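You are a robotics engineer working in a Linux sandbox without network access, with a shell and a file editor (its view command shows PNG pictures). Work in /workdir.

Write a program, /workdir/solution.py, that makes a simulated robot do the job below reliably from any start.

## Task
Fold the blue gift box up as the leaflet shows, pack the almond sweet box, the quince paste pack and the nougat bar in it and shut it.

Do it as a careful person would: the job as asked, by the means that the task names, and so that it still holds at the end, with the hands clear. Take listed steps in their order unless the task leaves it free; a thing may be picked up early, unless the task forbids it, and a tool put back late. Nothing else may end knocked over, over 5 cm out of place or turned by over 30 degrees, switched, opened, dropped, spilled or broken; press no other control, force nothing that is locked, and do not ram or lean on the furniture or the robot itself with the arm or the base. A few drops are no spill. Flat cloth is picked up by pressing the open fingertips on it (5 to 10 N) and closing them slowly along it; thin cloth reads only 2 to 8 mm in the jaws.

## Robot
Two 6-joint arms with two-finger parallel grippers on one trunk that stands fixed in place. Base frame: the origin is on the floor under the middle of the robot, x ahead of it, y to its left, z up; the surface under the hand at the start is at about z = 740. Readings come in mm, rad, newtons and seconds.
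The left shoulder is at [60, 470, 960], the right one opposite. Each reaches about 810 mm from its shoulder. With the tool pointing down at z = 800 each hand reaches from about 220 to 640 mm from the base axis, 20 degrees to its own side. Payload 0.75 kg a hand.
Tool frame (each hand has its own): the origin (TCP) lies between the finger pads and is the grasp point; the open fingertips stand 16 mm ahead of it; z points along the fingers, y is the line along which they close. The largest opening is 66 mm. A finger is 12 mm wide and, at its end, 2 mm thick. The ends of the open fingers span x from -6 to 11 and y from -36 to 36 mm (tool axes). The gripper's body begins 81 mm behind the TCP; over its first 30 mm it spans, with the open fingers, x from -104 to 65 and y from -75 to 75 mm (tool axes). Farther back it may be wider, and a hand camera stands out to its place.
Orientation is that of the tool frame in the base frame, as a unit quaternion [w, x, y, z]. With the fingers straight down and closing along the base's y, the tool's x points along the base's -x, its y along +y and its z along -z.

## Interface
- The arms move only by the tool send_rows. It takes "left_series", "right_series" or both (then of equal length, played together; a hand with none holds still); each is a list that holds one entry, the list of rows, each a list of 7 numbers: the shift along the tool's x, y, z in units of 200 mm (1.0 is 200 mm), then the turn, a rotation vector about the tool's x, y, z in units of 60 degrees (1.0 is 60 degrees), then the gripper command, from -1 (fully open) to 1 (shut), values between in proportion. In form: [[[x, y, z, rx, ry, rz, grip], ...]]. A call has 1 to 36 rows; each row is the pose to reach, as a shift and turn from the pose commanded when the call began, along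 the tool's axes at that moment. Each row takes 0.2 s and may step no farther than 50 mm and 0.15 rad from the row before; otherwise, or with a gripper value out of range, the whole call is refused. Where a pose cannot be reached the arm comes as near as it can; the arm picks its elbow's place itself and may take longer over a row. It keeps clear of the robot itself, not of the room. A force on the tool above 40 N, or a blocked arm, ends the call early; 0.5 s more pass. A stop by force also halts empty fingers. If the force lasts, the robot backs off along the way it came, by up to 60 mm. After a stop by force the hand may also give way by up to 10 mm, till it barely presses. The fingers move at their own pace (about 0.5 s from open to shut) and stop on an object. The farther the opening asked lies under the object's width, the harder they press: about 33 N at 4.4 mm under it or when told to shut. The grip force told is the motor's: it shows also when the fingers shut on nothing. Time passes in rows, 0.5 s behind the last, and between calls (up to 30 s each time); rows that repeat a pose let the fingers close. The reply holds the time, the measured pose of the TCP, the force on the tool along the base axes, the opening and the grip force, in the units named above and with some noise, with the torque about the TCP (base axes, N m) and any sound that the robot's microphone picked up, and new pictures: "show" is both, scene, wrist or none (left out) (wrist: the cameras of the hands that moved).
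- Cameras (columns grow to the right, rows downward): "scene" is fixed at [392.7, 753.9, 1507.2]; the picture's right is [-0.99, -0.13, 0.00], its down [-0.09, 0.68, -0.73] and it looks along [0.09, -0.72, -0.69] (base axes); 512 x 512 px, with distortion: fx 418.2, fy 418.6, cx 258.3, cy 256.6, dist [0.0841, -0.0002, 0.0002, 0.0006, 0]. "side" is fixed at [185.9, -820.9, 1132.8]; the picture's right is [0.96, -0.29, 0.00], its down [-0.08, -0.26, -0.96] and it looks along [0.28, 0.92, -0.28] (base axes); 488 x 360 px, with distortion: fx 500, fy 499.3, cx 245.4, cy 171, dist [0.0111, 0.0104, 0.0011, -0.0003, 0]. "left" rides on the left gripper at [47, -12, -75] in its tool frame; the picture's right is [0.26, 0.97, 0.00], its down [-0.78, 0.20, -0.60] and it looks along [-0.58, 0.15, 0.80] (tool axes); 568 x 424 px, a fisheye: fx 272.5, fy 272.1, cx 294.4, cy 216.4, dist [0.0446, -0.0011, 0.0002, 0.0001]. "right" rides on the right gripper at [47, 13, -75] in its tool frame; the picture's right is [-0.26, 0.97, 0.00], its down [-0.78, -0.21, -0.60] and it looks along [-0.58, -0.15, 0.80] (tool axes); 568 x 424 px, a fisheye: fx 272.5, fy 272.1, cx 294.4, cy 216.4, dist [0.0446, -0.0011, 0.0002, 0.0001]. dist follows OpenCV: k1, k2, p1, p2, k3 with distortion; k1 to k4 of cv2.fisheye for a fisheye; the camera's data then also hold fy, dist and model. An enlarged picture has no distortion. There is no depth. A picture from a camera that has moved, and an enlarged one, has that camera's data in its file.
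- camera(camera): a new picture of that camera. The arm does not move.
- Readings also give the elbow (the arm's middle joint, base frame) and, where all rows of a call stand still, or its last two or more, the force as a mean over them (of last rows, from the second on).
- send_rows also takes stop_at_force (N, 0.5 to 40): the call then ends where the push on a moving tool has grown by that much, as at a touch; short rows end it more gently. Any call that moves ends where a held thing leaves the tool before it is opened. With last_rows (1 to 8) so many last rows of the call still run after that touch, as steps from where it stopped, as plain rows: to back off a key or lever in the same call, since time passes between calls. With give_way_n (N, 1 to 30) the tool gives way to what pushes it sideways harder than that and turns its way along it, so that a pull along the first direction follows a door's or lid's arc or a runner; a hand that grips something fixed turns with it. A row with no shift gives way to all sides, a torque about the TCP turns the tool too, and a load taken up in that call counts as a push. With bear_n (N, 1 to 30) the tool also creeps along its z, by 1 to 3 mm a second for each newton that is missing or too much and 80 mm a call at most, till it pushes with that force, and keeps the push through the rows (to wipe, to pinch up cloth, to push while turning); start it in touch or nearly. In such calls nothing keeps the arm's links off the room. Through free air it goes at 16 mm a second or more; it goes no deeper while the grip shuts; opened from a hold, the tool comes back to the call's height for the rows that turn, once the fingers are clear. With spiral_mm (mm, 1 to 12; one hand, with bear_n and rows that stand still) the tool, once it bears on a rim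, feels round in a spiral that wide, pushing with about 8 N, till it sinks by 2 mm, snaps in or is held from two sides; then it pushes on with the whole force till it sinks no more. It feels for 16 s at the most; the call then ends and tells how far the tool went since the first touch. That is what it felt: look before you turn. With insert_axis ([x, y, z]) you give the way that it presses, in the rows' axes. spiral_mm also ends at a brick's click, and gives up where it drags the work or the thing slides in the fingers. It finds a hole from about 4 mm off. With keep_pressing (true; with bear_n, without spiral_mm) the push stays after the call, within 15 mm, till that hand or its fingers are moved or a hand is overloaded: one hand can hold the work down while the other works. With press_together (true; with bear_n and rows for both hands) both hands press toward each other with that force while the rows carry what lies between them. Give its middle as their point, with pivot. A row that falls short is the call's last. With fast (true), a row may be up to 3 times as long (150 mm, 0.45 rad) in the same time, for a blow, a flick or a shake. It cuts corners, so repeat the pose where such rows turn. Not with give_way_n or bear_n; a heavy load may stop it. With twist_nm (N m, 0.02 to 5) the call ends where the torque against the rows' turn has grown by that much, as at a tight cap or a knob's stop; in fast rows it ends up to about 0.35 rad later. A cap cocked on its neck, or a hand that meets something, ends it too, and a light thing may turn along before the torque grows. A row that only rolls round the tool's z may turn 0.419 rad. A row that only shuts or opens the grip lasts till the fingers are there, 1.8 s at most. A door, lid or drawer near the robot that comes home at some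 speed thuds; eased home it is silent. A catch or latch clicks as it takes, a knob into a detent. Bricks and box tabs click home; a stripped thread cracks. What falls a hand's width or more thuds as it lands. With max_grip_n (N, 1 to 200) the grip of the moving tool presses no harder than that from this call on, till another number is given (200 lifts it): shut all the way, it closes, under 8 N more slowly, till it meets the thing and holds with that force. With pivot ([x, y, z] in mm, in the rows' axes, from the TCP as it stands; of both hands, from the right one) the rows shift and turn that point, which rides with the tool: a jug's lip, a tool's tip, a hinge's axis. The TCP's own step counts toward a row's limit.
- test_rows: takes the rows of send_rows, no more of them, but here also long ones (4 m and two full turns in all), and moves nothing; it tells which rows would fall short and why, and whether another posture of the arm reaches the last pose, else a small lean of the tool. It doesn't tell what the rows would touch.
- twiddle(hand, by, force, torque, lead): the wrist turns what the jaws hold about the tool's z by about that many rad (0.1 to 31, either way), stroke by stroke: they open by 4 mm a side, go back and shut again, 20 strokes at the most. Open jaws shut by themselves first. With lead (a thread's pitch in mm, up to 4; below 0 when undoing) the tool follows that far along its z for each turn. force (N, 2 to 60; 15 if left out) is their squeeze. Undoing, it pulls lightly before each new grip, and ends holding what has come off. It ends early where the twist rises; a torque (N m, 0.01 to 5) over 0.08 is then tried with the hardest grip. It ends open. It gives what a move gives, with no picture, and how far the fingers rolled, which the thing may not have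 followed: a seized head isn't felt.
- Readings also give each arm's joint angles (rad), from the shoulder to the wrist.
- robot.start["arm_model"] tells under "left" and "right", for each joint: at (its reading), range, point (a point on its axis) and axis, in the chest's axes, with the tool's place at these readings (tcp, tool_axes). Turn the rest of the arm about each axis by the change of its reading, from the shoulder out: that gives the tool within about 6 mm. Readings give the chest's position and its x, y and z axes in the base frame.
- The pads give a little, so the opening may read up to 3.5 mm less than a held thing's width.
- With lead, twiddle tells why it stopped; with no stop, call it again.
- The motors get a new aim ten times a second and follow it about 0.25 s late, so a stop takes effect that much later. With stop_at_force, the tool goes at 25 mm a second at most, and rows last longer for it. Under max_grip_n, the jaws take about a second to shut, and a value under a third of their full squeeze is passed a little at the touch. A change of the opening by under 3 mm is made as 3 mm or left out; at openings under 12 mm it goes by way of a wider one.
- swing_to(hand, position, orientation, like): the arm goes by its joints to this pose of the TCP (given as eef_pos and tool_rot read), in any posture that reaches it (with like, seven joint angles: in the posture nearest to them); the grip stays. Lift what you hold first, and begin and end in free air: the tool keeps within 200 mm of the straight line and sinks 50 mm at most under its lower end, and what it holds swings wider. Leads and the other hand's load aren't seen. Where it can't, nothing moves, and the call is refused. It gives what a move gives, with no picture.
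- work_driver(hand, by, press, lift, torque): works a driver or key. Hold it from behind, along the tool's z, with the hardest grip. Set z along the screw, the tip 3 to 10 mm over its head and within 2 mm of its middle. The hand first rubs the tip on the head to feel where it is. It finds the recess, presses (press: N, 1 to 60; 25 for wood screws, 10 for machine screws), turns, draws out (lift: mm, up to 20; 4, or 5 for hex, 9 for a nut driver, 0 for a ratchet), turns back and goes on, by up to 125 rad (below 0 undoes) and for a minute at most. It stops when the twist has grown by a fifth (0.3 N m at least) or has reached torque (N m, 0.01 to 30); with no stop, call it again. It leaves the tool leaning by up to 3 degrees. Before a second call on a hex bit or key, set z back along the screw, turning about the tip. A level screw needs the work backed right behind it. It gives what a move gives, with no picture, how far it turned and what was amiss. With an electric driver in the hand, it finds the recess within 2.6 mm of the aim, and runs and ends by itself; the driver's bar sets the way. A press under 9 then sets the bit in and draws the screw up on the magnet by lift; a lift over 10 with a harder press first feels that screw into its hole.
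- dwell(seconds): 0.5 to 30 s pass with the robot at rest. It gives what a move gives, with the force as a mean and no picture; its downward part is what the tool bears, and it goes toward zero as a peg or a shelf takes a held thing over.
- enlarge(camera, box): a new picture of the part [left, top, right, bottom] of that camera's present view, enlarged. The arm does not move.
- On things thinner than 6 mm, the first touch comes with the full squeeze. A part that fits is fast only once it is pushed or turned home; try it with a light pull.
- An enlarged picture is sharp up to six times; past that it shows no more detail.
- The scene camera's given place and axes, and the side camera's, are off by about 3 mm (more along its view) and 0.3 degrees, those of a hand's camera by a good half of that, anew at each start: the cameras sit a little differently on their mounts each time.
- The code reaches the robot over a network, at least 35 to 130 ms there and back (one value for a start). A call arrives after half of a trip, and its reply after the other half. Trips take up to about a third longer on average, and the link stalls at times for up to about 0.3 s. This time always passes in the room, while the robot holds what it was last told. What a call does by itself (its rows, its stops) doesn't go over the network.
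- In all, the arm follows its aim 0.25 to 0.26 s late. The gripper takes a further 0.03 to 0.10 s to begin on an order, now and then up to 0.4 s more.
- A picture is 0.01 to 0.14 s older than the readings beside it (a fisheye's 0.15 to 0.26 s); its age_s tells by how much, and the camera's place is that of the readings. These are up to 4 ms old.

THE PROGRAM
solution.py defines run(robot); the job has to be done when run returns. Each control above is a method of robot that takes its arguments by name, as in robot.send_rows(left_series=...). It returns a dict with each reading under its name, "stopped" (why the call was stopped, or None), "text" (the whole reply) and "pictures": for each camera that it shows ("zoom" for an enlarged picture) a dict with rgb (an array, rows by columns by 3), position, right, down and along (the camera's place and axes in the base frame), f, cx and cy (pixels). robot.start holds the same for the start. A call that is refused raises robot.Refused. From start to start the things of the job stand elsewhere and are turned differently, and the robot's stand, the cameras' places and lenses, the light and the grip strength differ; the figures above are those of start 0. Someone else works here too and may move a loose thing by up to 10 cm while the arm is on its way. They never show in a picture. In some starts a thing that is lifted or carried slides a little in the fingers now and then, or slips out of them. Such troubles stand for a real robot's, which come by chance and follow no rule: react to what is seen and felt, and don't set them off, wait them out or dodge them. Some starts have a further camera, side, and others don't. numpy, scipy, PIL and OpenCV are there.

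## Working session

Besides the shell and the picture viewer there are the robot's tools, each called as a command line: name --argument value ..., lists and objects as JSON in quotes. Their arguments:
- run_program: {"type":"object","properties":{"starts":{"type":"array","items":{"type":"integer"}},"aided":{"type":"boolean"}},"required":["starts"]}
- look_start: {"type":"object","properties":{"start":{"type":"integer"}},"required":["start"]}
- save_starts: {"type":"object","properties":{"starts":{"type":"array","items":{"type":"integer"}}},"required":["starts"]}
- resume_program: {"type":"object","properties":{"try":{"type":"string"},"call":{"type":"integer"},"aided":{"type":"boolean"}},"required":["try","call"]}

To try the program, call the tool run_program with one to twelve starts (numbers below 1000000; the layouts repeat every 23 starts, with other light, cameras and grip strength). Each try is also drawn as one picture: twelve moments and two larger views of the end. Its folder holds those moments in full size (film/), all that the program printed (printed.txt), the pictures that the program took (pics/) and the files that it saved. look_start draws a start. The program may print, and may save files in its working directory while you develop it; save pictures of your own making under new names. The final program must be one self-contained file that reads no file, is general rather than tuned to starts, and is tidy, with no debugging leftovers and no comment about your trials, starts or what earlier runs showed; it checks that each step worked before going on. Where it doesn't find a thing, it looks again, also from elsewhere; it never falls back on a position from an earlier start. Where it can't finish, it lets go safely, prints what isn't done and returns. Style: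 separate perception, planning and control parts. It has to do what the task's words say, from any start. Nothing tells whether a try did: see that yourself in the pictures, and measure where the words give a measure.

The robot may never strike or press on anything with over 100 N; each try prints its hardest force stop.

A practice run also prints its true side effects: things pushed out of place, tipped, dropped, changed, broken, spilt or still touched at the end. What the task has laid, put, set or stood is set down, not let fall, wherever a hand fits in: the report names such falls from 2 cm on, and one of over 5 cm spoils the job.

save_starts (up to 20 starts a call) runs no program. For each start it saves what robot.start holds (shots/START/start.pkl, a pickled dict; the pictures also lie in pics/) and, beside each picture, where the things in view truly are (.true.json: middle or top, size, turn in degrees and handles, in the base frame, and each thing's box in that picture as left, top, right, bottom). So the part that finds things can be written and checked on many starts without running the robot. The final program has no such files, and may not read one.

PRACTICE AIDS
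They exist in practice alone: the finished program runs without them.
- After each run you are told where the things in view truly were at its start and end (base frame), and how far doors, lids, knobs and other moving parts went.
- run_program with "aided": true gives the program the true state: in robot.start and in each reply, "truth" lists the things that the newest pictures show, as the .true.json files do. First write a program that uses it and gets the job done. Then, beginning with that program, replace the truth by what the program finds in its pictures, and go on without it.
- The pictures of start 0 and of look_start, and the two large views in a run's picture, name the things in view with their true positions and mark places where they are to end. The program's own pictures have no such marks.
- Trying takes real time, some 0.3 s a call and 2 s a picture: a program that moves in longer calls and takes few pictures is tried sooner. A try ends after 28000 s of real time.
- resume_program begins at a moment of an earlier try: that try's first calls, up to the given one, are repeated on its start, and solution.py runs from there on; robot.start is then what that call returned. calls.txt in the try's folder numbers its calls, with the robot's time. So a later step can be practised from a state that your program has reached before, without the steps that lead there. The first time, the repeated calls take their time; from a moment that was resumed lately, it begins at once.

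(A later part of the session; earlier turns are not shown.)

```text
truly, parts that move: blue gift box right outer wall turns from 90 (shut) to 0 (open) degrees: -0 at the start, -0.2 to 92.9 on the way, 89.6 at the end; blue gift box front wall turns from 90 (shut) to 0 (open) degrees: 0 at the start, 0 to 156.2 on the way, 90 at the end; blue gift box back wall turns from 90 (shut) to 0 (open) degrees: -0 at the start, -0.2 to 161.3 on the way, 89.4 at the end; blue gift box right wall top turns from 90 (shut) to 0 (open) degrees: 0 at the start, -1.8 to 94.3 on the way, 92.3 at the end; blue gift box right front ear turns from 90 (shut) to 0 (open) degrees: -0 at the start, -62.8 to 144.8 on the way, 89.5 at the end; blue gift box right back ear turns from 90 (shut) to 0 (open) degrees: 0 at the start, -74.9 to 151.7 on the way, 89.5 at the end; blue gift box right inner wall turns from 90 (shut) to 0 (open) degrees: 0 at the start, 0 to 110.3 on the way, 87 at the end; blue gift box left outer wall turns from 90 (shut) to 0 (open) degrees: -0 at the start, -0.1 to 90.5 on the way, 89.6 at the end
stage 5 ['TROUBLE the right arm does not reach where it has to go']

start 4: the program ran to its end; ended at 433 s after 263 calls; force stops 0; side effects: none; picture: runs/071_start4/film.png
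truly, at the start (base frame, mm): blue gift box middle [343.0, 133.0, 741.0], turned -127.0 degrees; almond sweet box middle [461.0, -297.0, 761.0], turned 102.0 degrees; blue gift box inside top [346.0, 131.0, 743.0], turned -127.0 degrees; quince paste pack middle [547.0, -283.0, 761.0], turned 93.0 degrees; nougat bar middle [626.0, -270.0, 762.0], turned 103.0 degrees; blue gift box right outer wall middle [271.0, 37.0, 741.0], turned to -0.0 degrees (shut 90.0, open 0.0); blue gift box right lid wing middle [422.0, -53.0, 741.0], turned to 0.0 degrees (shut 90.0, open 0.0); blue gift box right front ear middle [208.0, 98.0, 741.0], turned to -0.0 degrees (shut 90.0, open 0.0); blue gift box right wall top middle [250.0, 10.0, 741.0], turned to 0.0 degrees (shut 90.0, open 0.0); blue gift box front wall middle [273.0, 186.0, 741.0], turned to 0.0 degrees (shut 90.0, open 0.0); blue gift box right inner wall middle [229.0, -18.0, 741.0], turned to 0.0 degrees (shut 90.0, open 0.0); sweets board middle [542.0, -284.0, 746.0], turned 99.0 degrees; blue gift box right back ear middle [346.0, -7.0, 741.0], turned to 0.0 degrees (shut 90.0, open 0.0); blue gift box back wall middle [414.0, 80.0, 741.0], turned to -0.0 degrees (shut 90.0, open 0.0); blue gift box left front ear middle [341.0, 273.0, 741.0], turned to -0.0 degrees (shut 90.0, open 0.0); blue gift box left outer wall middle [416.0, 229.0, 741.0], turned to -0.0 degrees (shut 90.0, open 0.0)
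truly, at the end (base frame, mm): blue gift box middle [368.0, 272.0, 742.0], turned -78.0 degrees; almond sweet box middle [461.0, -297.0, 761.0], turned 102.0 degrees; blue gift box inside top [372.0, 272.0, 743.0], turned -78.0 degrees; quince paste pack middle [547.0, -283.0, 761.0], turned 93.0 degrees; nougat bar middle [626.0, -270.0, 762.0], turned 103.0 degrees; blue gift box left wall top middle [336.0, 423.0, 741.0], turned to -1.2 degrees (shut 90.0, open 0.0); blue gift box left outer wall middle [343.0, 389.0, 742.0], turned to -0.1 degrees (shut 90.0, open 0.0); blue gift box left front ear middle [261.0, 362.0, 742.0], turned to 0.2 degrees (shut 90.0, open 0.0); blue gift box left inner wall middle [329.0, 457.0, 740.0], turned to -0.9 degrees (shut 90.0, open 0.0); blue gift box left back ear middle [430.0, 397.0, 742.0], turned to 0.4 degrees (shut 90.0, open 0.0); blue gift box front wall middle [282.0, 254.0, 742.0], turned to 0.2 degrees (shut 90.0, open 0.0); blue gift box back wall middle [454.0, 290.0, 742.0], turned to 0.0 degrees (shut 90.0, open 0.0); blue gift box left lid wing middle [519.0, 405.0, 742.0], turned to 0.5 degrees (shut 90.0, open 0.0); blue gift box right front ear middle [305.0, 146.0, 742.0], turned to 0.2 degrees (shut 90.0, open 0.0); blue gift box lid middle [538.0, 307.0, 742.0], turned to 0.4 degrees (shut 90.0, open 0.0); sweets board middle [542.0, -284.0, 746.0], turned 99.0 degrees
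truly, parts that move: blue gift box right outer wall turns from 90 (shut) to 0 (open) degrees: -0 at the start, -0.1 to 0.7 on the way, -0 at the end; blue gift box right lid wing turns from 90 (shut) to 0 (open) degrees: 0 at the start, 0 to 0.7 on the way, 0.6 at the end; blue gift box right front ear turns from 90 (shut) to 0 (open) degrees: -0 at the start, -0 to 0.3 on the way, 0.2 at the end; blue gift box right wall top turns from 90 (shut) to 0 (open) degrees: 0 at the start, 0 to 0.8 on the way, 0.5 at the end; blue gift box front wall turns from 90 (shut) to 0 (open) degrees: 0 at the start, 0 to 0.3 on the way, 0.2 at the end; blue gift box right inner wall turns from 90 (shut) to 0 (open) degrees: 0 at the start, 0 to 0.2 on the way, 0.2 at the end; blue gift box right back ear turns from 90 (shut) to 0 (open) degrees: 0 at the start, 0 to 1.2 on the way, 1.1 at the end; blue gift box back wall turns from 90 (shut) to 0 (open) degrees: -0 at the start, -0.6 to 0.3 on the way, 0 at the end
stage 1 ["TROUBLE could not fold the panel 'left inner'"]

start 5: the program ran to its end; ended at 1777 s after 828 calls; force stops 1, the hardest at 43 N; side effects: sweet box on the floor; picture: runs/071_start5/film.png
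truly, at the start (base frame, mm): blue gift box middle [415.0, 146.0, 741.0], turned -77.0 degrees; almond sweet box middle [433.0, -162.0, 761.0], turned -2.0 degrees; blue gift box inside top [419.0, 147.0, 743.0], turned -77.0 degrees; quince paste pack middle [425.0, -249.0, 761.0], turned -11.0 degrees; nougat bar middle [418.0, -328.0, 762.0], turned -1.0 degrees; blue gift box front wall middle [330.0, 127.0, 741.0], turned to 0.0 degrees (shut 90.0, open 0.0); sweets board middle [426.0, -244.0, 746.0], turned -5.0 degrees; blue gift box left front ear middle [307.0, 235.0, 741.0], turned to -0.0 degrees (shut 90.0, open 0.0); blue gift box right front ear middle [355.0, 20.0, 741.0], turned to -0.0 degrees (shut 90.0, open 0.0); blue gift box right inner wall middle [456.0, -38.0, 741.0], turned to 0.0 degrees (shut 90.0, open 0.0); blue gift box right wall top middle [449.0, -5.0, 741.0], turned to 0.0 degrees (shut 90.0, open 0.0); blue gift box left outer wall middle [389.0, 263.0, 741.0], turned to -0.0 degrees (shut 90.0, open 0.0); blue gift box right outer wall middle [441.0, 29.0, 741.0], turned to -0.0 degrees (shut 90.0, open 0.0); blue gift box left wall top middle [381.0, 297.0, 741.0], turned to 0.0 degrees (shut 90.0, open 0.0); blue gift box back wall middle [501.0, 165.0, 741.0], turned to -0.0 degrees (shut 90.0, open 0.0); blue gift box left back ear middle [476.0, 272.0, 741.0], turned to 0.0 degrees (shut 90.0, open 0.0)
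truly, at the end (base frame, mm): blue gift box middle [191.0, 214.0, 33.0], turned -16.0 degrees; almond sweet box middle [250.0, 216.0, 33.0], turned 74.0 degrees; blue gift box inside top [192.0, 218.0, 32.0], turned -16.0 degrees; quince paste pack middle [151.0, 246.0, 32.0], turned 89.0 degrees; nougat bar middle [194.0, 226.0, 39.0], turned -105.0 degrees; sweets board middle [426.0, -244.0, 746.0], turned -5.0 degrees
truly, parts that move: blue gift box front wall turns from 90 (shut) to 0 (open) degrees: 0 at the start, 0 to 157.7 on the way, 90.3 at the end; blue gift box left front ear turns from 90 (shut) to 0 (open) degrees: -0 at the start, -67.4 to 154.4 on the way, 89.5 at the end; blue gift box right front ear turns from 90 (shut) to 0 (open) degrees: -0 at the start, -67.4 to 147.2 on the way, 89.5 at the end; blue gift box right inner wall turns from 90 (shut) to 0 (open) degrees: 0 at the start, 0 to 104.5 on the way, 89.1 at the end; blue gift box right wall top turns from 90 (shut) to 0 (open) degrees: 0 at the start, -1.7 to 94.9 on the way, 90.3 at the end; blue gift box left outer wall turns from 90 (shut) to 0 (open) degrees: -0 at the start, -0.1 to 90.4 on the way, 89.6 at the end; blue gift box right outer wall turns from 90 (shut) to 0 (open) degrees: -0 at the start, -0.2 to 90.9 on the way, 89.6 at the end; blue gift box left wall top turns from 90 (shut) to 0 (open) degrees: 0 at the start, -1.5 to 98.1 on the way, 91.4 at the end
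stage 7 ["Trying to fold the panel 'lid': stopped in row 6 (left hand): the arm was blocke", 'TROUBLE the box cannot be made out']

start 6: the program ran to its end; ended at 881 s after 427 calls; force stops 6, the hardest at 46 N; side effects: none; picture: runs/071_start6/film.png
truly, at the start (base frame, mm): blue gift box middle [430.0, 238.0, 741.0], turned -77.0 degrees; almond sweet box middle [361.0, -80.0, 761.0], turned 78.0 degrees; blue gift box inside top [434.0, 239.0, 743.0], turned -77.0 degrees; quince paste pack middle [445.0, -103.0, 761.0], turned 69.0 degrees; nougat bar middle [523.0, -123.0, 762.0], turned 79.0 degrees; sweets board middle [441.0, -101.0, 746.0], turned 75.0 degrees; blue gift box front wall middle [345.0, 218.0, 741.0], turned to 0.0 degrees (shut 90.0, open 0.0); blue gift box right front ear middle [370.0, 111.0, 741.0], turned to -0.0 degrees (shut 90.0, open 0.0); blue gift box right outer wall middle [457.0, 121.0, 741.0], turned to -0.0 degrees (shut 90.0, open 0.0); blue gift box right wall top middle [464.0, 87.0, 741.0], turned to 0.0 degrees (shut 90.0, open 0.0); blue gift box left front ear middle [321.0, 326.0, 741.0], turned to -0.0 degrees (shut 90.0, open 0.0); blue gift box back wall middle [516.0, 257.0, 741.0], turned to -0.0 degrees (shut 90.0, open 0.0); blue gift box left outer wall middle [403.0, 355.0, 741.0], turned to -0.0 degrees (shut 90.0, open 0.0); blue gift box right inner wall middle [472.0, 53.0, 741.0], turned to 0.0 degrees (shut 90.0, open 0.0); blue gift box right back ear middle [539.0, 150.0, 741.0], turned to 0.0 degrees (shut 90.0, open 0.0); blue gift box left wall top middle [396.0, 389.0, 741.0], turned to 0.0 degrees (shut 90.0, open 0.0)
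truly, at the end (base frame, mm): blue gift box middle [359.0, 222.0, 741.0], turned 70.0 degrees; almond sweet box middle [361.0, -80.0, 761.0], turned 78.0 degrees; blue gift box inside top [355.0, 223.0, 743.0], turned 70.0 degrees; quince paste pack middle [445.0, -103.0, 761.0], turned 69.0 degrees; nougat bar middle [523.0, -123.0, 762.0], turned 79.0 degrees; blue gift box right lid wing middle [284.0, 356.0, 838.0], turned to 0.3 degrees (shut 90.0, open 0.0); blue gift box tuck flap middle [194.0, 283.0, 895.0], turned to 9.9 degrees (shut 90.0, open 0.0); blue gift box lid middle [249.0, 262.0, 838.0], turned to -31.3 degrees (shut 90.0, open 0.0); blue gift box right inner wall middle [394.0, 316.0, 821.0], turned to 68.6 degrees (shut 90.0, open 0.0); blue gift box right wall top middle [402.0, 337.0, 798.0], turned to 13.0 degrees (shut 90.0, open 0.0); blue gift box right back ear middle [350.0, 316.0, 778.0], turned to 88.6 degrees (shut 90.0, open 0.0); blue gift box right outer wall middle [395.0, 320.0, 768.0], turned to 58.1 degrees (shut 90.0, open 0.0); blue gift box back wall middle [297.0, 245.0, 772.0], turned to 72.5 degrees (shut 90.0, open 0.0); blue gift box right front ear middle [433.0, 288.0, 779.0], turned to 84.6 degrees (shut 90.0, open 0.0); blue gift box left lid wing middle [214.0, 168.0, 838.0], turned to 0.3 degrees (shut 90.0, open 0.0); blue gift box front wall middle [424.0, 198.0, 770.0], turned to 65.7 degrees (shut 90.0, open 0.0)
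truly, parts that move: blue gift box front wall turns from 90 (shut) to 0 (open) degrees: 0 at the start, 0 to 143.7 on the way, 65.7 at the end; blue gift box right front ear turns from 90 (shut) to 0 (open) degrees: -0 at the start, -21.1 to 142.5 on the way, 84.6 at the end; blue gift box right outer wall turns from 90 (shut) to 0 (open) degrees: -0 at the start, -0.2 to 103 on the way, 58.1 at the end; blue gift box right wall top turns from 90 (shut) to 0 (open) degrees: 0 at the start, -2.2 to 29.2 on the way, 13 at the end; blue gift box left front ear turns from 90 (shut) to 0 (open) degrees: -0 at the start, -21.1 to 0.1 on the way, -6.1 at the end; blue gift box back wall turns from 90 (shut) to 0 (open) degrees: -0 at the start, -0.5 to 161.9 on the way, 72.5 at the end; blue gift box left outer wall turns from 90 (shut) to 0 (open) degrees: -0 at the start, -0.1 to 0.9 on the way, 0.3 at the end; blue gift box right inner wall turns from 90 (shut) to 0 (open) degrees: 0 at the start, 0 to 116.2 on the way, 68.6 at the end
stage 3 ['Trying to roll the right inner wall in: stopped in row 3 (left hand): the force ', 'TROUBLE could not roll the right inner wall in']

start 7: the program ran to its end; ended at 962 s after 455 calls; force stops 0; side effects: none; picture: runs/071_start7/film.png
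truly, at the start (base frame, mm): blue gift box middle [398.0, 234.0, 741.0], turned -79.0 degrees; almond sweet box middle [513.0, -158.0, 761.0], turned -115.0 degrees; blue gift box inside top [402.0, 235.0, 743.0], turned -79.0 degrees; quince paste pack middle [436.0, -118.0, 761.0], turned -124.0 degrees; nougat bar middle [365.0, -81.0, 762.0], turned -114.0 degrees; blue gift box left back ear middle [463.0, 358.0, 741.0], turned to 0.0 degrees (shut 90.0, open 0.0); blue gift box left outer wall middle [376.0, 352.0, 741.0], turned to -0.0 degrees (shut 90.0, open 0.0); blue gift box back wall middle [485.0, 250.0, 741.0], turned to -0.0 degrees (shut 90.0, open 0.0); blue gift box left wall top middle [369.0, 386.0, 741.0], turned to 0.0 degrees (shut 90.0, open 0.0); blue gift box left inner wall middle [363.0, 420.0, 741.0], turned to 0.0 degrees (shut 90.0, open 0.0); blue gift box left front ear middle [292.0, 326.0, 741.0], turned to -0.0 degrees (shut 90.0, open 0.0); blue gift box left lid wing middle [551.0, 365.0, 741.0], turned to 0.0 degrees (shut 90.0, open 0.0); blue gift box front wall middle [312.0, 217.0, 741.0], turned to 0.0 degrees (shut 90.0, open 0.0); blue gift box lid middle [569.0, 266.0, 741.0], turned to -0.0 degrees (shut 90.0, open 0.0); blue gift box right back ear middle [504.0, 142.0, 741.0], turned to 0.0 degrees (shut 90.0, open 0.0); blue gift box right outer wall middle [420.0, 116.0, 741.0], turned to -0.0 degrees (shut 90.0, open 0.0)
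truly, at the end (base frame, mm): blue gift box middle [367.0, 214.0, 741.0], turned 65.0 degrees; almond sweet box middle [513.0, -159.0, 761.0], turned -114.0 degrees; blue gift box inside top [363.0, 216.0, 743.0], turned 65.0 degrees; quince paste pack middle [436.0, -119.0, 761.0], turned -123.0 degrees; nougat bar middle [383.0, -107.0, 762.0], turned -111.0 degrees; blue gift box tuck flap middle [232.0, 278.0, 913.0], turned to 8.9 degrees (shut 90.0, open 0.0); blue gift box right lid wing middle [319.0, 348.0, 847.0], turned to 0.4 degrees (shut 90.0, open 0.0); blue gift box lid middle [276.0, 257.0, 846.0], turned to -31.3 degrees (shut 90.0, open 0.0); blue gift box right inner wall middle [408.0, 302.0, 807.0], turned to 70.8 degrees (shut 90.0, open 0.0); blue gift box right wall top middle [421.0, 329.0, 794.0], turned to 40.6 degrees (shut 90.0, open 0.0); blue gift box right back ear middle [371.0, 307.0, 775.0], turned to 88.3 degrees (shut 90.0, open 0.0); blue gift box right outer wall middle [413.0, 312.0, 766.0], turned to 51.6 degrees (shut 90.0, open 0.0); blue gift box left lid wing middle [233.0, 166.0, 847.0], turned to 0.2 degrees (shut 90.0, open 0.0); blue gift box back wall middle [312.0, 240.0, 773.0], turned to 82.0 degrees (shut 90.0, open 0.0); blue gift box right front ear middle [437.0, 279.0, 775.0], turned to 81.8 degrees (shut 90.0, open 0.0); blue gift box front wall middle [422.0, 188.0, 772.0], turned to 82.0 degrees (shut 90.0, open 0.0)
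truly, parts that move: blue gift box left back ear turns from 90 (shut) to 0 (open) degrees: 0 at the start, -76 to 0.4 on the way, -42 at the end; blue gift box left outer wall turns from 90 (shut) to 0 (open) degrees: -0 at the start, -0.1 to 0.9 on the way, 0.1 at the end; blue gift box back wall turns from 90 (shut) to 0 (open) degrees: -0 at the start, -1.1 to 161.7 on the way, 82 at the end; blue gift box left wall top turns from 90 (shut) to 0 (open) degrees: 0 at the start, -1.7 to 0.2 on the way, -0.7 at the end; blue gift box left inner wall turns from 90 (shut) to 0 (open) degrees: 0 at the start, 0 to 55.6 on the way, 19.5 at the end; blue gift box left front ear turns from 90 (shut) to 0 (open) degrees: -0 at the start, -57.4 to 0.3 on the way, -31 at the end; blue gift box left lid wing turns from 90 (shut) to 0 (open) degrees: 0 at the start, 0 to 0.4 on the way, 0.2 at the end; blue gift box front wall turns from 90 (shut) to 0 (open) degrees: 0 at the start, 0 to 154.6 on the way, 82 at the end
stage 3 ["Trying to fold the panel 'left inner': send_rows was refused: row 1 steps farthe", 'TROUBLE could not roll the right inner wall in']

start 8: the program ran to its end; ended at 1605 s after 750 calls; force stops 0; side effects: none; picture: runs/071_start8/film.png
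truly, at the start (base frame, mm): blue gift box middle [290.0, 206.0, 741.0], turned -71.0 degrees; almond sweet box middle [416.0, -123.0, 761.0], turned -36.0 degrees; blue gift box inside top [293.0, 207.0, 743.0], turned -71.0 degrees; quince paste pack middle [362.0, -190.0, 761.0], turned -45.0 degrees; nougat bar middle [312.0, -253.0, 762.0], turned -35.0 degrees; blue gift box right outer wall middle [328.0, 92.0, 741.0], turned to -0.0 degrees (shut 90.0, open 0.0); blue gift box right wall top middle [339.0, 59.0, 741.0], turned to 0.0 degrees (shut 90.0, open 0.0); blue gift box right back ear middle [407.0, 129.0, 741.0], turned to 0.0 degrees (shut 90.0, open 0.0); blue gift box right inner wall middle [350.0, 27.0, 741.0], turned to 0.0 degrees (shut 90.0, open 0.0); blue gift box right front ear middle [242.0, 74.0, 741.0], turned to -0.0 degrees (shut 90.0, open 0.0); blue gift box back wall middle [373.0, 234.0, 741.0], turned to -0.0 degrees (shut 90.0, open 0.0); blue gift box front wall middle [206.0, 178.0, 741.0], turned to 0.0 degrees (shut 90.0, open 0.0); blue gift box right lid wing middle [487.0, 167.0, 741.0], turned to 0.0 degrees (shut 90.0, open 0.0); sweets board middle [365.0, -187.0, 746.0], turned -39.0 degrees; blue gift box lid middle [455.0, 262.0, 741.0], turned to -0.0 degrees (shut 90.0, open 0.0); blue gift box left outer wall middle [251.0, 320.0, 741.0], turned to -0.0 degrees (shut 90.0, open 0.0)
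truly, at the end (base frame, mm): blue gift box middle [335.0, 104.0, 741.0], turned -101.0 degrees; almond sweet box middle [331.0, 60.0, 752.0], turned -13.0 degrees; blue gift box inside top [339.0, 103.0, 743.0], turned -101.0 degrees; quince paste pack middle [348.0, 150.0, 752.0], turned -11.0 degrees; nougat bar middle [340.0, 106.0, 753.0], turned -11.0 degrees; blue gift box left wall top middle [351.0, 188.0, 804.0], turned to 93.1 degrees (shut 90.0, open 0.0); blue gift box left outer wall middle [352.0, 191.0, 773.0], turned to 89.6 degrees (shut 90.0, open 0.0); blue gift box left lid wing middle [350.0, 178.0, 779.0], turned to 94.7 degrees (shut 90.0, open 0.0); blue gift box left inner wall middle [350.0, 184.0, 773.0], turned to 86.2 degrees (shut 90.0, open 0.0); blue gift box left back ear middle [381.0, 182.0, 771.0], turned to 89.5 degrees (shut 90.0, open 0.0); sweets board middle [365.0, -187.0, 746.0], turned -39.0 degrees; blue gift box lid middle [335.0, 104.0, 802.0], turned to 91.3 degrees (shut 90.0, open 0.0); blue gift box front wall middle [279.0, 115.0, 773.0], turned to 89.3 degrees (shut 90.0, open 0.0); blue gift box tuck flap middle [282.0, 114.0, 772.0], turned to 88.3 degrees (shut 90.0, open 0.0); blue gift box back wall middle [390.0, 93.0, 773.0], turned to 91.1 degrees (shut 90.0, open 0.0); blue gift box right wall top middle [319.0, 20.0, 804.0], turned to 90.7 degrees (shut 90.0, open 0.0)
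truly, parts that move: blue gift box right outer wall turns from 90 (shut) to 0 (open) degrees: -0 at the start, -0.1 to 91.7 on the way, 89.6 at the end; blue gift box right wall top turns from 90 (shut) to 0 (open) degrees: 0 at the start, -1.4 to 94 on the way, 90.7 at the end; blue gift box right back ear turns from 90 (shut) to 0 (open) degrees: 0 at the start, -76.1 to 148.8 on the way, 89.5 at the end; blue gift box right inner wall turns from 90 (shut) to 0 (open) degrees: 0 at the start, 0 to 110.6 on the way, 88.6 at the end; blue gift box right front ear turns from 90 (shut) to 0 (open) degrees: -0 at the start, -47.2 to 143.7 on the way, 89.5 at the end; blue gift box back wall turns from 90 (shut) to 0 (open) degrees: -0 at the start, -0.8 to 161.7 on the way, 91.1 at the end; blue gift box front wall turns from 90 (shut) to 0 (open) degrees: 0 at the start, 0 to 151.7 on the way, 89.3 at the end; blue gift box right lid wing turns from 90 (shut) to 0 (open) degrees: 0 at the start, -1.2 to 161.1 on the way, 95.2 at the end
stage 8 []

start 9: the program ran to its end; ended at 407 s after 247 calls; force stops 0; side effects: none; picture: runs/071_start9/film.png
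truly, at the start (base frame, mm): blue gift box middle [333.0, 51.0, 741.0], turned -66.0 degrees; almond sweet box middle [384.0, -351.0, 761.0], turned 99.0 degrees; blue gift box inside top [337.0, 52.0, 743.0], turned -66.0 degrees; quince paste pack middle [471.0, -341.0, 761.0], turned 90.0 degrees; nougat bar middle [550.0, -332.0, 762.0], turned 100.0 degrees; blue gift box back wall middle [414.0, 86.0, 741.0], turned to -0.0 degrees (shut 90.0, open 0.0); blue gift box right outer wall middle [382.0, -59.0, 741.0], turned to -0.0 degrees (shut 90.0, open 0.0); blue gift box front wall middle [253.0, 15.0, 741.0], turned to 0.0 degrees (shut 90.0, open 0.0); blue gift box right back ear middle [457.0, -15.0, 741.0], turned to 0.0 degrees (shut 90.0, open 0.0); blue gift box right front ear middle [299.0, -85.0, 741.0], turned to -0.0 degrees (shut 90.0, open 0.0); blue gift box right wall top middle [396.0, -91.0, 741.0], turned to 0.0 degrees (shut 90.0, open 0.0); blue gift box left outer wall middle [285.0, 160.0, 741.0], turned to -0.0 degrees (shut 90.0, open 0.0); blue gift box left back ear middle [368.0, 186.0, 741.0], turned to 0.0 degrees (shut 90.0, open 0.0); sweets board middle [466.0, -342.0, 746.0], turned 96.0 degrees; blue gift box lid middle [493.0, 121.0, 741.0], turned to -0.0 degrees (shut 90.0, open 0.0); blue gift box left front ear middle [209.0, 116.0, 741.0], turned to -0.0 degrees (shut 90.0, open 0.0)
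truly, at the end (base frame, mm): blue gift box middle [387.0, 274.0, 742.0], turned -76.0 degrees; almond sweet box middle [384.0, -351.0, 761.0], turned 99.0 degrees; blue gift box inside top [390.0, 275.0, 743.0], turned -76.0 degrees; quince paste pack middle [471.0, -341.0, 761.0], turned 90.0 degrees; nougat bar middle [550.0, -332.0, 762.0], turned 100.0 degrees; blue gift box left front ear middle [276.0, 360.0, 742.0], turned to 0.2 degrees (shut 90.0, open 0.0); blue gift box left wall top middle [349.0, 425.0, 741.0], turned to -1.6 degrees (shut 90.0, open 0.0); blue gift box left outer wall middle [358.0, 391.0, 742.0], turned to -0.5 degrees (shut 90.0, open 0.0); blue gift box left inner wall middle [341.0, 458.0, 740.0], turned to -0.0 degrees (shut 90.0, open 0.0); blue gift box left back ear middle [444.0, 402.0, 742.0], turned to 0.2 degrees (shut 90.0, open 0.0); blue gift box front wall middle [301.0, 253.0, 742.0], turned to 0.2 degrees (shut 90.0, open 0.0); sweets board middle [466.0, -342.0, 746.0], turned 96.0 degrees; blue gift box back wall middle [472.0, 295.0, 742.0], turned to 0.1 degrees (shut 90.0, open 0.0); blue gift box left lid wing middle [532.0, 413.0, 742.0], turned to 0.6 degrees (shut 90.0, open 0.0); blue gift box right front ear middle [329.0, 147.0, 742.0], turned to 0.3 degrees (shut 90.0, open 0.0); blue gift box lid middle [556.0, 316.0, 742.0], turned to 0.6 degrees (shut 90.0, open 0.0)
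truly, parts that move: blue gift box back wall turns from 90 (shut) to 0 (open) degrees: -0 at the start, -0.6 to 0.5 on the way, 0.1 at the end; blue gift box right outer wall turns from 90 (shut) to 0 (open) degrees: -0 at the start, -0.1 to 0.8 on the way, 0.1 at the end; blue gift box front wall turns from 90 (shut) to 0 (open) degrees: 0 at the start, 0 to 0.2 on the way, 0.2 at the end; blue gift box right back ear turns from 90 (shut) to 0 (open) degrees: 0 at the start, 0 to 1 on the way, 0.9 at the end; blue gift box right front ear turns from 90 (shut) to 0 (open) degrees: -0 at the start, -0 to 0.3 on the way, 0.3 at the end; blue gift box right wall top turns from 90 (shut) to 0 (open) degrees: 0 at the start, 0 to 0.9 on the way, 0.5 at the end; blue gift box left outer wall turns from 90 (shut) to 0 (open) degrees: -0 at the start, -8.5 to 0.1 on the way, -0.5 at the end; blue gift box left back ear turns from 90 (shut) to 0 (open) degrees: 0 at the start, 0 to 0.2 on the way, 0.2 at the end
stage 1 ["TROUBLE could not fold the panel 'left inner'"]

start 10: the program ran to its end; ended at 1263 s after 591 calls; force stops 1, the hardest at 41 N; side effects: none; picture: runs/071_start10/film.png
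truly, at the start (base frame, mm): blue gift box middle [304.0, 183.0, 741.0], turned -67.0 degrees; almond sweet box middle [316.0, -270.0, 761.0], turned -180.0 degrees; blue gift box inside top [308.0, 185.0, 743.0], turned -67.0 degrees; quince paste pack middle [321.0, -183.0, 761.0], turned 171.0 degrees; nougat bar middle [325.0, -103.0, 762.0], turned -179.0 degrees; blue gift box right outer wall middle [351.0, 73.0, 741.0], turned to -0.0 degrees (shut 90.0, open 0.0); blue gift box front wall middle [224.0, 149.0, 741.0], turned to 0.0 degrees (shut 90.0, open 0.0); blue gift box back wall middle [385.0, 218.0, 741.0], turned to -0.0 degrees (shut 90.0, open 0.0); blue gift box right front ear middle [268.0, 48.0, 741.0], turned to -0.0 degrees (shut 90.0, open 0.0); blue gift box right back ear middle [427.0, 116.0, 741.0], turned to 0.0 degrees (shut 90.0, open 0.0); blue gift box right wall top middle [365.0, 41.0, 741.0], turned to 0.0 degrees (shut 90.0, open 0.0); blue gift box right inner wall middle [378.0, 9.0, 741.0], turned to 0.0 degrees (shut 90.0, open 0.0); sweets board middle [320.0, -188.0, 746.0], turned 177.0 degrees; blue gift box left outer wall middle [257.0, 293.0, 741.0], turned to -0.0 degrees (shut 90.0, open 0.0); blue gift box left front ear middle [181.0, 250.0, 741.0], turned to -0.0 degrees (shut 90.0, open 0.0); blue gift box left back ear middle [341.0, 318.0, 741.0], turned to 0.0 degrees (shut 90.0, open 0.0)
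truly, at the end (base frame, mm): blue gift box middle [401.0, 136.0, 741.0], turned -104.0 degrees; almond sweet box middle [316.0, -270.0, 761.0], turned -180.0 degrees; blue gift box inside top [405.0, 135.0, 743.0], turned -104.0 degrees; quince paste pack middle [321.0, -183.0, 761.0], turned 171.0 degrees; nougat bar middle [325.0, -103.0, 762.0], turned -179.0 degrees; blue gift box left wall top middle [432.0, 261.0, 793.0], turned to 53.3 degrees (shut 90.0, open 0.0); blue gift box left inner wall middle [425.0, 231.0, 803.0], turned to 63.9 degrees (shut 90.0, open 0.0); blue gift box left front ear middle [391.0, 227.0, 772.0], turned to 89.4 degrees (shut 90.0, open 0.0); blue gift box left lid wing middle [510.0, 212.0, 851.0], turned to 0.2 degrees (shut 90.0, open 0.0); blue gift box left outer wall middle [427.0, 242.0, 766.0], turned to 49.5 degrees (shut 90.0, open 0.0); sweets board middle [320.0, -188.0, 746.0], turned 177.0 degrees; blue gift box left back ear middle [453.0, 213.0, 772.0], turned to 85.7 degrees (shut 90.0, open 0.0); blue gift box front wall middle [346.0, 150.0, 773.0], turned to 90.1 degrees (shut 90.0, open 0.0); blue gift box tuck flap middle [524.0, 105.0, 923.0], turned to 10.6 degrees (shut 90.0, open 0.0); blue gift box lid middle [485.0, 115.0, 851.0], turned to -31.4 degrees (shut 90.0, open 0.0); blue gift box back wall middle [456.0, 122.0, 773.0], turned to 89.0 degrees (shut 90.0, open 0.0)
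truly, parts that move: blue gift box right outer wall turns from 90 (shut) to 0 (open) degrees: -0 at the start, -0.1 to 93.4 on the way, 89.6 at the end; blue gift box front wall turns from 90 (shut) to 0 (open) degrees: 0 at the start, 0 to 158 on the way, 90.1 at the end; blue gift box back wall turns from 90 (shut) to 0 (open) degrees: -0 at the start, -0.1 to 161.8 on the way, 89 at the end; blue gift box right front ear turns from 90 (shut) to 0 (open) degrees: -0 at the start, -68.5 to 146.1 on the way, 89.5 at the end; blue gift box right back ear turns from 90 (shut) to 0 (open) degrees: 0 at the start, -76.6 to 150.1 on the way, 89.5 at the end; blue gift box right wall top turns from 90 (shut) to 0 (open) degrees: 0 at the start, -1.4 to 94.7 on the way, 92.1 at the end; blue gift box right inner wall turns from 90 (shut) to 0 (open) degrees: 0 at the start, 0 to 109.2 on the way, 87.2 at the end; blue gift box left outer wall turns from 90 (shut) to 0 (open) degrees: -0 at the start, -0.1 to 90.4 on the way, 49.5 at the end
stage 4 ['TROUBLE could not press the left tabs home']

start 11: the program ran to its end; ended at 1834 s after 872 calls; force stops 0; side effects: none; picture: runs/071_start11/film.png
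truly, at the start (base frame, mm): blue gift box middle [317.0, 205.0, 741.0], turned -105.0 degrees; almond sweet box middle [373.0, -206.0, 761.0], turned 111.0 degrees; blue gift box inside top [321.0, 204.0, 743.0], turned -105.0 degrees; quince paste pack middle [456.0, -180.0, 761.0], turned 102.0 degrees; nougat bar middle [532.0, -155.0, 762.0], turned 112.0 degrees; blue gift box back wall middle [402.0, 182.0, 741.0], turned to -0.0 degrees (shut 90.0, open 0.0); sweets board middle [451.0, -181.0, 746.0], turned 108.0 degrees; blue gift box left back ear middle [430.0, 288.0, 741.0], turned to 0.0 degrees (shut 90.0, open 0.0); blue gift box left outer wall middle [349.0, 321.0, 741.0], turned to -0.0 degrees (shut 90.0, open 0.0); blue gift box lid middle [485.0, 159.0, 741.0], turned to -0.0 degrees (shut 90.0, open 0.0); blue gift box front wall middle [232.0, 228.0, 741.0], turned to -0.0 degrees (shut 90.0, open 0.0); blue gift box right back ear middle [371.0, 76.0, 741.0], turned to 0.0 degrees (shut 90.0, open 0.0); blue gift box right outer wall middle [285.0, 89.0, 741.0], turned to -0.0 degrees (shut 90.0, open 0.0); blue gift box left wall top middle [358.0, 354.0, 741.0], turned to 0.0 degrees (shut 90.0, open 0.0); blue gift box left lid wing middle [512.0, 255.0, 741.0], turned to 0.0 degrees (shut 90.0, open 0.0); blue gift box left front ear middle [262.0, 334.0, 741.0], turned to -0.0 degrees (shut 90.0, open 0.0)
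truly, at the end (base frame, mm): blue gift box middle [418.0, 105.0, 741.0], turned -102.0 degrees; almond sweet box middle [407.0, 59.0, 752.0], turned -12.0 degrees; blue gift box inside top [422.0, 104.0, 743.0], turned -102.0 degrees; quince paste pack middle [429.0, 153.0, 752.0], turned -13.0 degrees; nougat bar middle [419.0, 107.0, 753.0], turned -13.0 degrees; blue gift box left lid wing middle [430.0, 179.0, 817.0], turned to 95.3 degrees (shut 90.0, open 0.0); blue gift box tuck flap middle [358.0, 118.0, 857.0], turned to 53.5 degrees (shut 90.0, open 0.0); blue gift box left wall top middle [436.0, 188.0, 804.0], turned to 93.0 degrees (shut 90.0, open 0.0); blue gift box left front ear middle [405.0, 195.0, 771.0], turned to 89.5 degrees (shut 90.0, open 0.0); blue gift box left outer wall middle [436.0, 192.0, 773.0], turned to 89.6 degrees (shut 90.0, open 0.0); blue gift box left inner wall middle [435.0, 185.0, 773.0], turned to 86.3 degrees (shut 90.0, open 0.0); blue gift box lid middle [428.0, 103.0, 835.0], turned to 54.5 degrees (shut 90.0, open 0.0); blue gift box left back ear middle [466.0, 182.0, 771.0], turned to 89.5 degrees (shut 90.0, open 0.0); blue gift box front wall middle [363.0, 117.0, 773.0], turned to 90.9 degrees (shut 90.0, open 0.0); sweets board middle [451.0, -181.0, 746.0], turned 108.0 degrees; blue gift box back wall middle [473.0, 93.0, 773.0], turned to 91.2 degrees (shut 90.0, open 0.0)
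truly, parts that move: blue gift box back wall turns from 90 (shut) to 0 (open) degrees: -0 at the start, -0.1 to 161.3 on the way, 91.2 at the end; blue gift box left back ear turns from 90 (shut) to 0 (open) degrees: 0 at the start, -74.8 to 141.3 on the way, 89.5 at the end; blue gift box left outer wall turns from 90 (shut) to 0 (open) degrees: -0 at the start, -0.1 to 90.4 on the way, 89.6 at the end; blue gift box lid turns from 90 (shut) to 0 (open) degrees: -0 at the start, -57.5 to 87.3 on the way, 54.5 at the end; blue gift box front wall turns from 90 (shut) to 0 (open) degrees: -0 at the start, -0 to 156.3 on the way, 90.9 at the end; blue gift box right back ear turns from 90 (shut) to 0 (open) degrees: 0 at the start, -74.8 to 147.8 on the way, 89.5 at the end; blue gift box right outer wall turns from 90 (shut) to 0 (open) degrees: -0 at the start, -0.1 to 92.6 on the way, 89.6 at the end; blue gift box left wall top turns from 90 (shut) to 0 (open) degrees: 0 at the start, -1.4 to 98.1 on the way, 93 at the end
stage 7 ["TROUBLE could not fold the panel 'lid'"]

start 12: the program ran to its end; ended at 1233 s after 576 calls; force stops 0; side effects: none; picture: runs/071_start12/film.png
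truly, at the start (base frame, mm): blue gift box middle [402.0, 135.0, 741.0], turned -71.0 degrees; almond sweet box middle [540.0, -279.0, 761.0], turned -117.0 degrees; blue gift box inside top [406.0, 137.0, 743.0], turned -71.0 degrees; quince paste pack middle [465.0, -236.0, 761.0], turned -126.0 degrees; nougat bar middle [396.0, -196.0, 762.0], turned -116.0 degrees; blue gift box front wall middle [319.0, 107.0, 741.0], turned to 0.0 degrees (shut 90.0, open 0.0); blue gift box left front ear middle [284.0, 211.0, 741.0], turned to -0.0 degrees (shut 90.0, open 0.0); blue gift box right front ear middle [356.0, 3.0, 741.0], turned to -0.0 degrees (shut 90.0, open 0.0); blue gift box left outer wall middle [363.0, 249.0, 741.0], turned to -0.0 degrees (shut 90.0, open 0.0); blue gift box right outer wall middle [442.0, 22.0, 741.0], turned to -0.0 degrees (shut 90.0, open 0.0); blue gift box back wall middle [486.0, 164.0, 741.0], turned to -0.0 degrees (shut 90.0, open 0.0); blue gift box left wall top middle [352.0, 282.0, 741.0], turned to 0.0 degrees (shut 90.0, open 0.0); blue gift box right wall top middle [453.0, -11.0, 741.0], turned to 0.0 degrees (shut 90.0, open 0.0); blue gift box left back ear middle [448.0, 268.0, 741.0], turned to 0.0 degrees (shut 90.0, open 0.0); blue gift box right back ear middle [520.0, 60.0, 741.0], turned to 0.0 degrees (shut 90.0, open 0.0); blue gift box left inner wall middle [340.0, 314.0, 741.0], turned to 0.0 degrees (shut 90.0, open 0.0)
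truly, at the end (base frame, mm): blue gift box middle [391.0, 139.0, 741.0], turned -104.0 degrees; almond sweet box middle [540.0, -279.0, 761.0], turned -117.0 degrees; blue gift box inside top [395.0, 138.0, 743.0], turned -104.0 degrees; quince paste pack middle [465.0, -236.0, 761.0], turned -126.0 degrees; nougat bar middle [396.0, -196.0, 762.0], turned -116.0 degrees; blue gift box left wall top middle [422.0, 262.0, 794.0], turned to 51.9 degrees (shut 90.0, open 0.0); blue gift box left inner wall middle [414.0, 232.0, 804.0], turned to 64.6 degrees (shut 90.0, open 0.0); blue gift box left front ear middle [381.0, 230.0, 772.0], turned to 88.7 degrees (shut 90.0, open 0.0); blue gift box left lid wing middle [500.0, 215.0, 851.0], turned to 0.2 degrees (shut 90.0, open 0.0); blue gift box left outer wall middle [417.0, 244.0, 766.0], turned to 51.4 degrees (shut 90.0, open 0.0); blue gift box left back ear middle [443.0, 215.0, 772.0], turned to 86.2 degrees (shut 90.0, open 0.0); blue gift box front wall middle [336.0, 153.0, 773.0], turned to 90.2 degrees (shut 90.0, open 0.0); sweets board middle [469.0, -238.0, 746.0], turned -120.0 degrees; blue gift box tuck flap middle [514.0, 109.0, 923.0], turned to 10.2 degrees (shut 90.0, open 0.0); blue gift box lid middle [476.0, 118.0, 851.0], turned to -30.9 degrees (shut 90.0, open 0.0); blue gift box back wall middle [447.0, 125.0, 773.0], turned to 88.8 degrees (shut 90.0, open 0.0)
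truly, parts that move: blue gift box front wall turns from 90 (shut) to 0 (open) degrees: 0 at the start, 0 to 157.8 on the way, 90.2 at the end; blue gift box left front ear turns from 90 (shut) to 0 (open) degrees: -0 at the start, -67.9 to 151.4 on the way, 88.7 at the end; blue gift box right front ear turns from 90 (shut) to 0 (open) degrees: -0 at the start, -67.9 to 144 on the way, 89.5 at the end; blue gift box left outer wall turns from 90 (shut) to 0 (open) degrees: -0 at the start, -0.1 to 90.5 on the way, 51.4 at the end; blue gift box right outer wall turns from 90 (shut) to 0 (open) degrees: -0 at the start, -0.1 to 90.5 on the way, 89.6 at the end; blue gift box back wall turns from 90 (shut) to 0 (open) degrees: -0 at the start, -0.1 to 161.9 on the way, 88.8 at the end; blue gift box left wall top turns from 90 (shut) to 0 (open) degrees: 0 at the start, -1.7 to 98 on the way, 51.9 at the end; blue gift box right wall top turns from 90 (shut) to 0 (open) degrees: 0 at the start, -1.3 to 94.8 on the way, 91.4 at the end
stage 4 ['TROUBLE could not press the left tabs home']
```

```bash
cd /workdir
for s in 4 9; do echo "--- $s"; cat runs/071_start$s/log.txt | cut -c1-150; done
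```

```text
--- 4
views 14 [3.3 2.1 1.8 1.2 2.4 1.9 1.8 1.3 1.5 1.3 1.7 1.6 1.6 0.9] [346.3 131.8] -37.6
#51 347,132,-38 0.98 G [ 3.9 -1.3 -0.7] e(0 0 0) 
== 0 t=96
#70 353,255,-5 0.98  e(-1 0 0) 
#89 348,267,-1 0.99  e(-2 1 0) 
#107 385,265,13 0.98  e(-1 1 1) 
#126 351,262,3 0.98  e(-1 1 1) 
#145 370,266,9 0.98  e(-1 1 1) 
#164 350,262,2 0.98  e(-2 1 0) 
#182 376,258,12 0.99  e(-1 1 1) 
#201 351,261,3 0.98  e(-2 1 1) 
#219 360,262,7 0.98  e(-1 1 0) 
#238 351,262,2 0.98  e(-2 1 0) 
#257 372,271,11 0.98  e(-1 1 1) 
TROUBLE could not fold the panel 'left inner'
--- 9
views 13 [4.  2.  2.  2.6 1.6 2.4 1.5 3.6 5.4 3.3 2.1 6.1 3.5] [326.3  50.1] 23.5
#51 327,51,24 0.98 G [-5.7 -0.2 -0.5] e(0 -0 -0) 
== 0 t=96
#70 346,236,5 0.98  e(-2 -1 0) 
#89 348,263,1 0.99  e(-2 -0 -0) 
#107 357,262,5 0.99  e(-2 -0 0) 
#127 374,268,12 0.99  e(-1 1 0) 
#146 351,264,4 0.98  e(-2 0 0) 
#165 368,267,10 0.99  e(-2 -0 0) 
#184 348,265,1 0.99  e(-3 -0 -0) 
#203 374,269,11 0.99  e(-2 1 0) 
#222 349,267,1 0.98  e(-2 0 0) 
#241 381,274,14 0.98  e(-2 1 0) 
TROUBLE could not fold the panel 'left inner'
```

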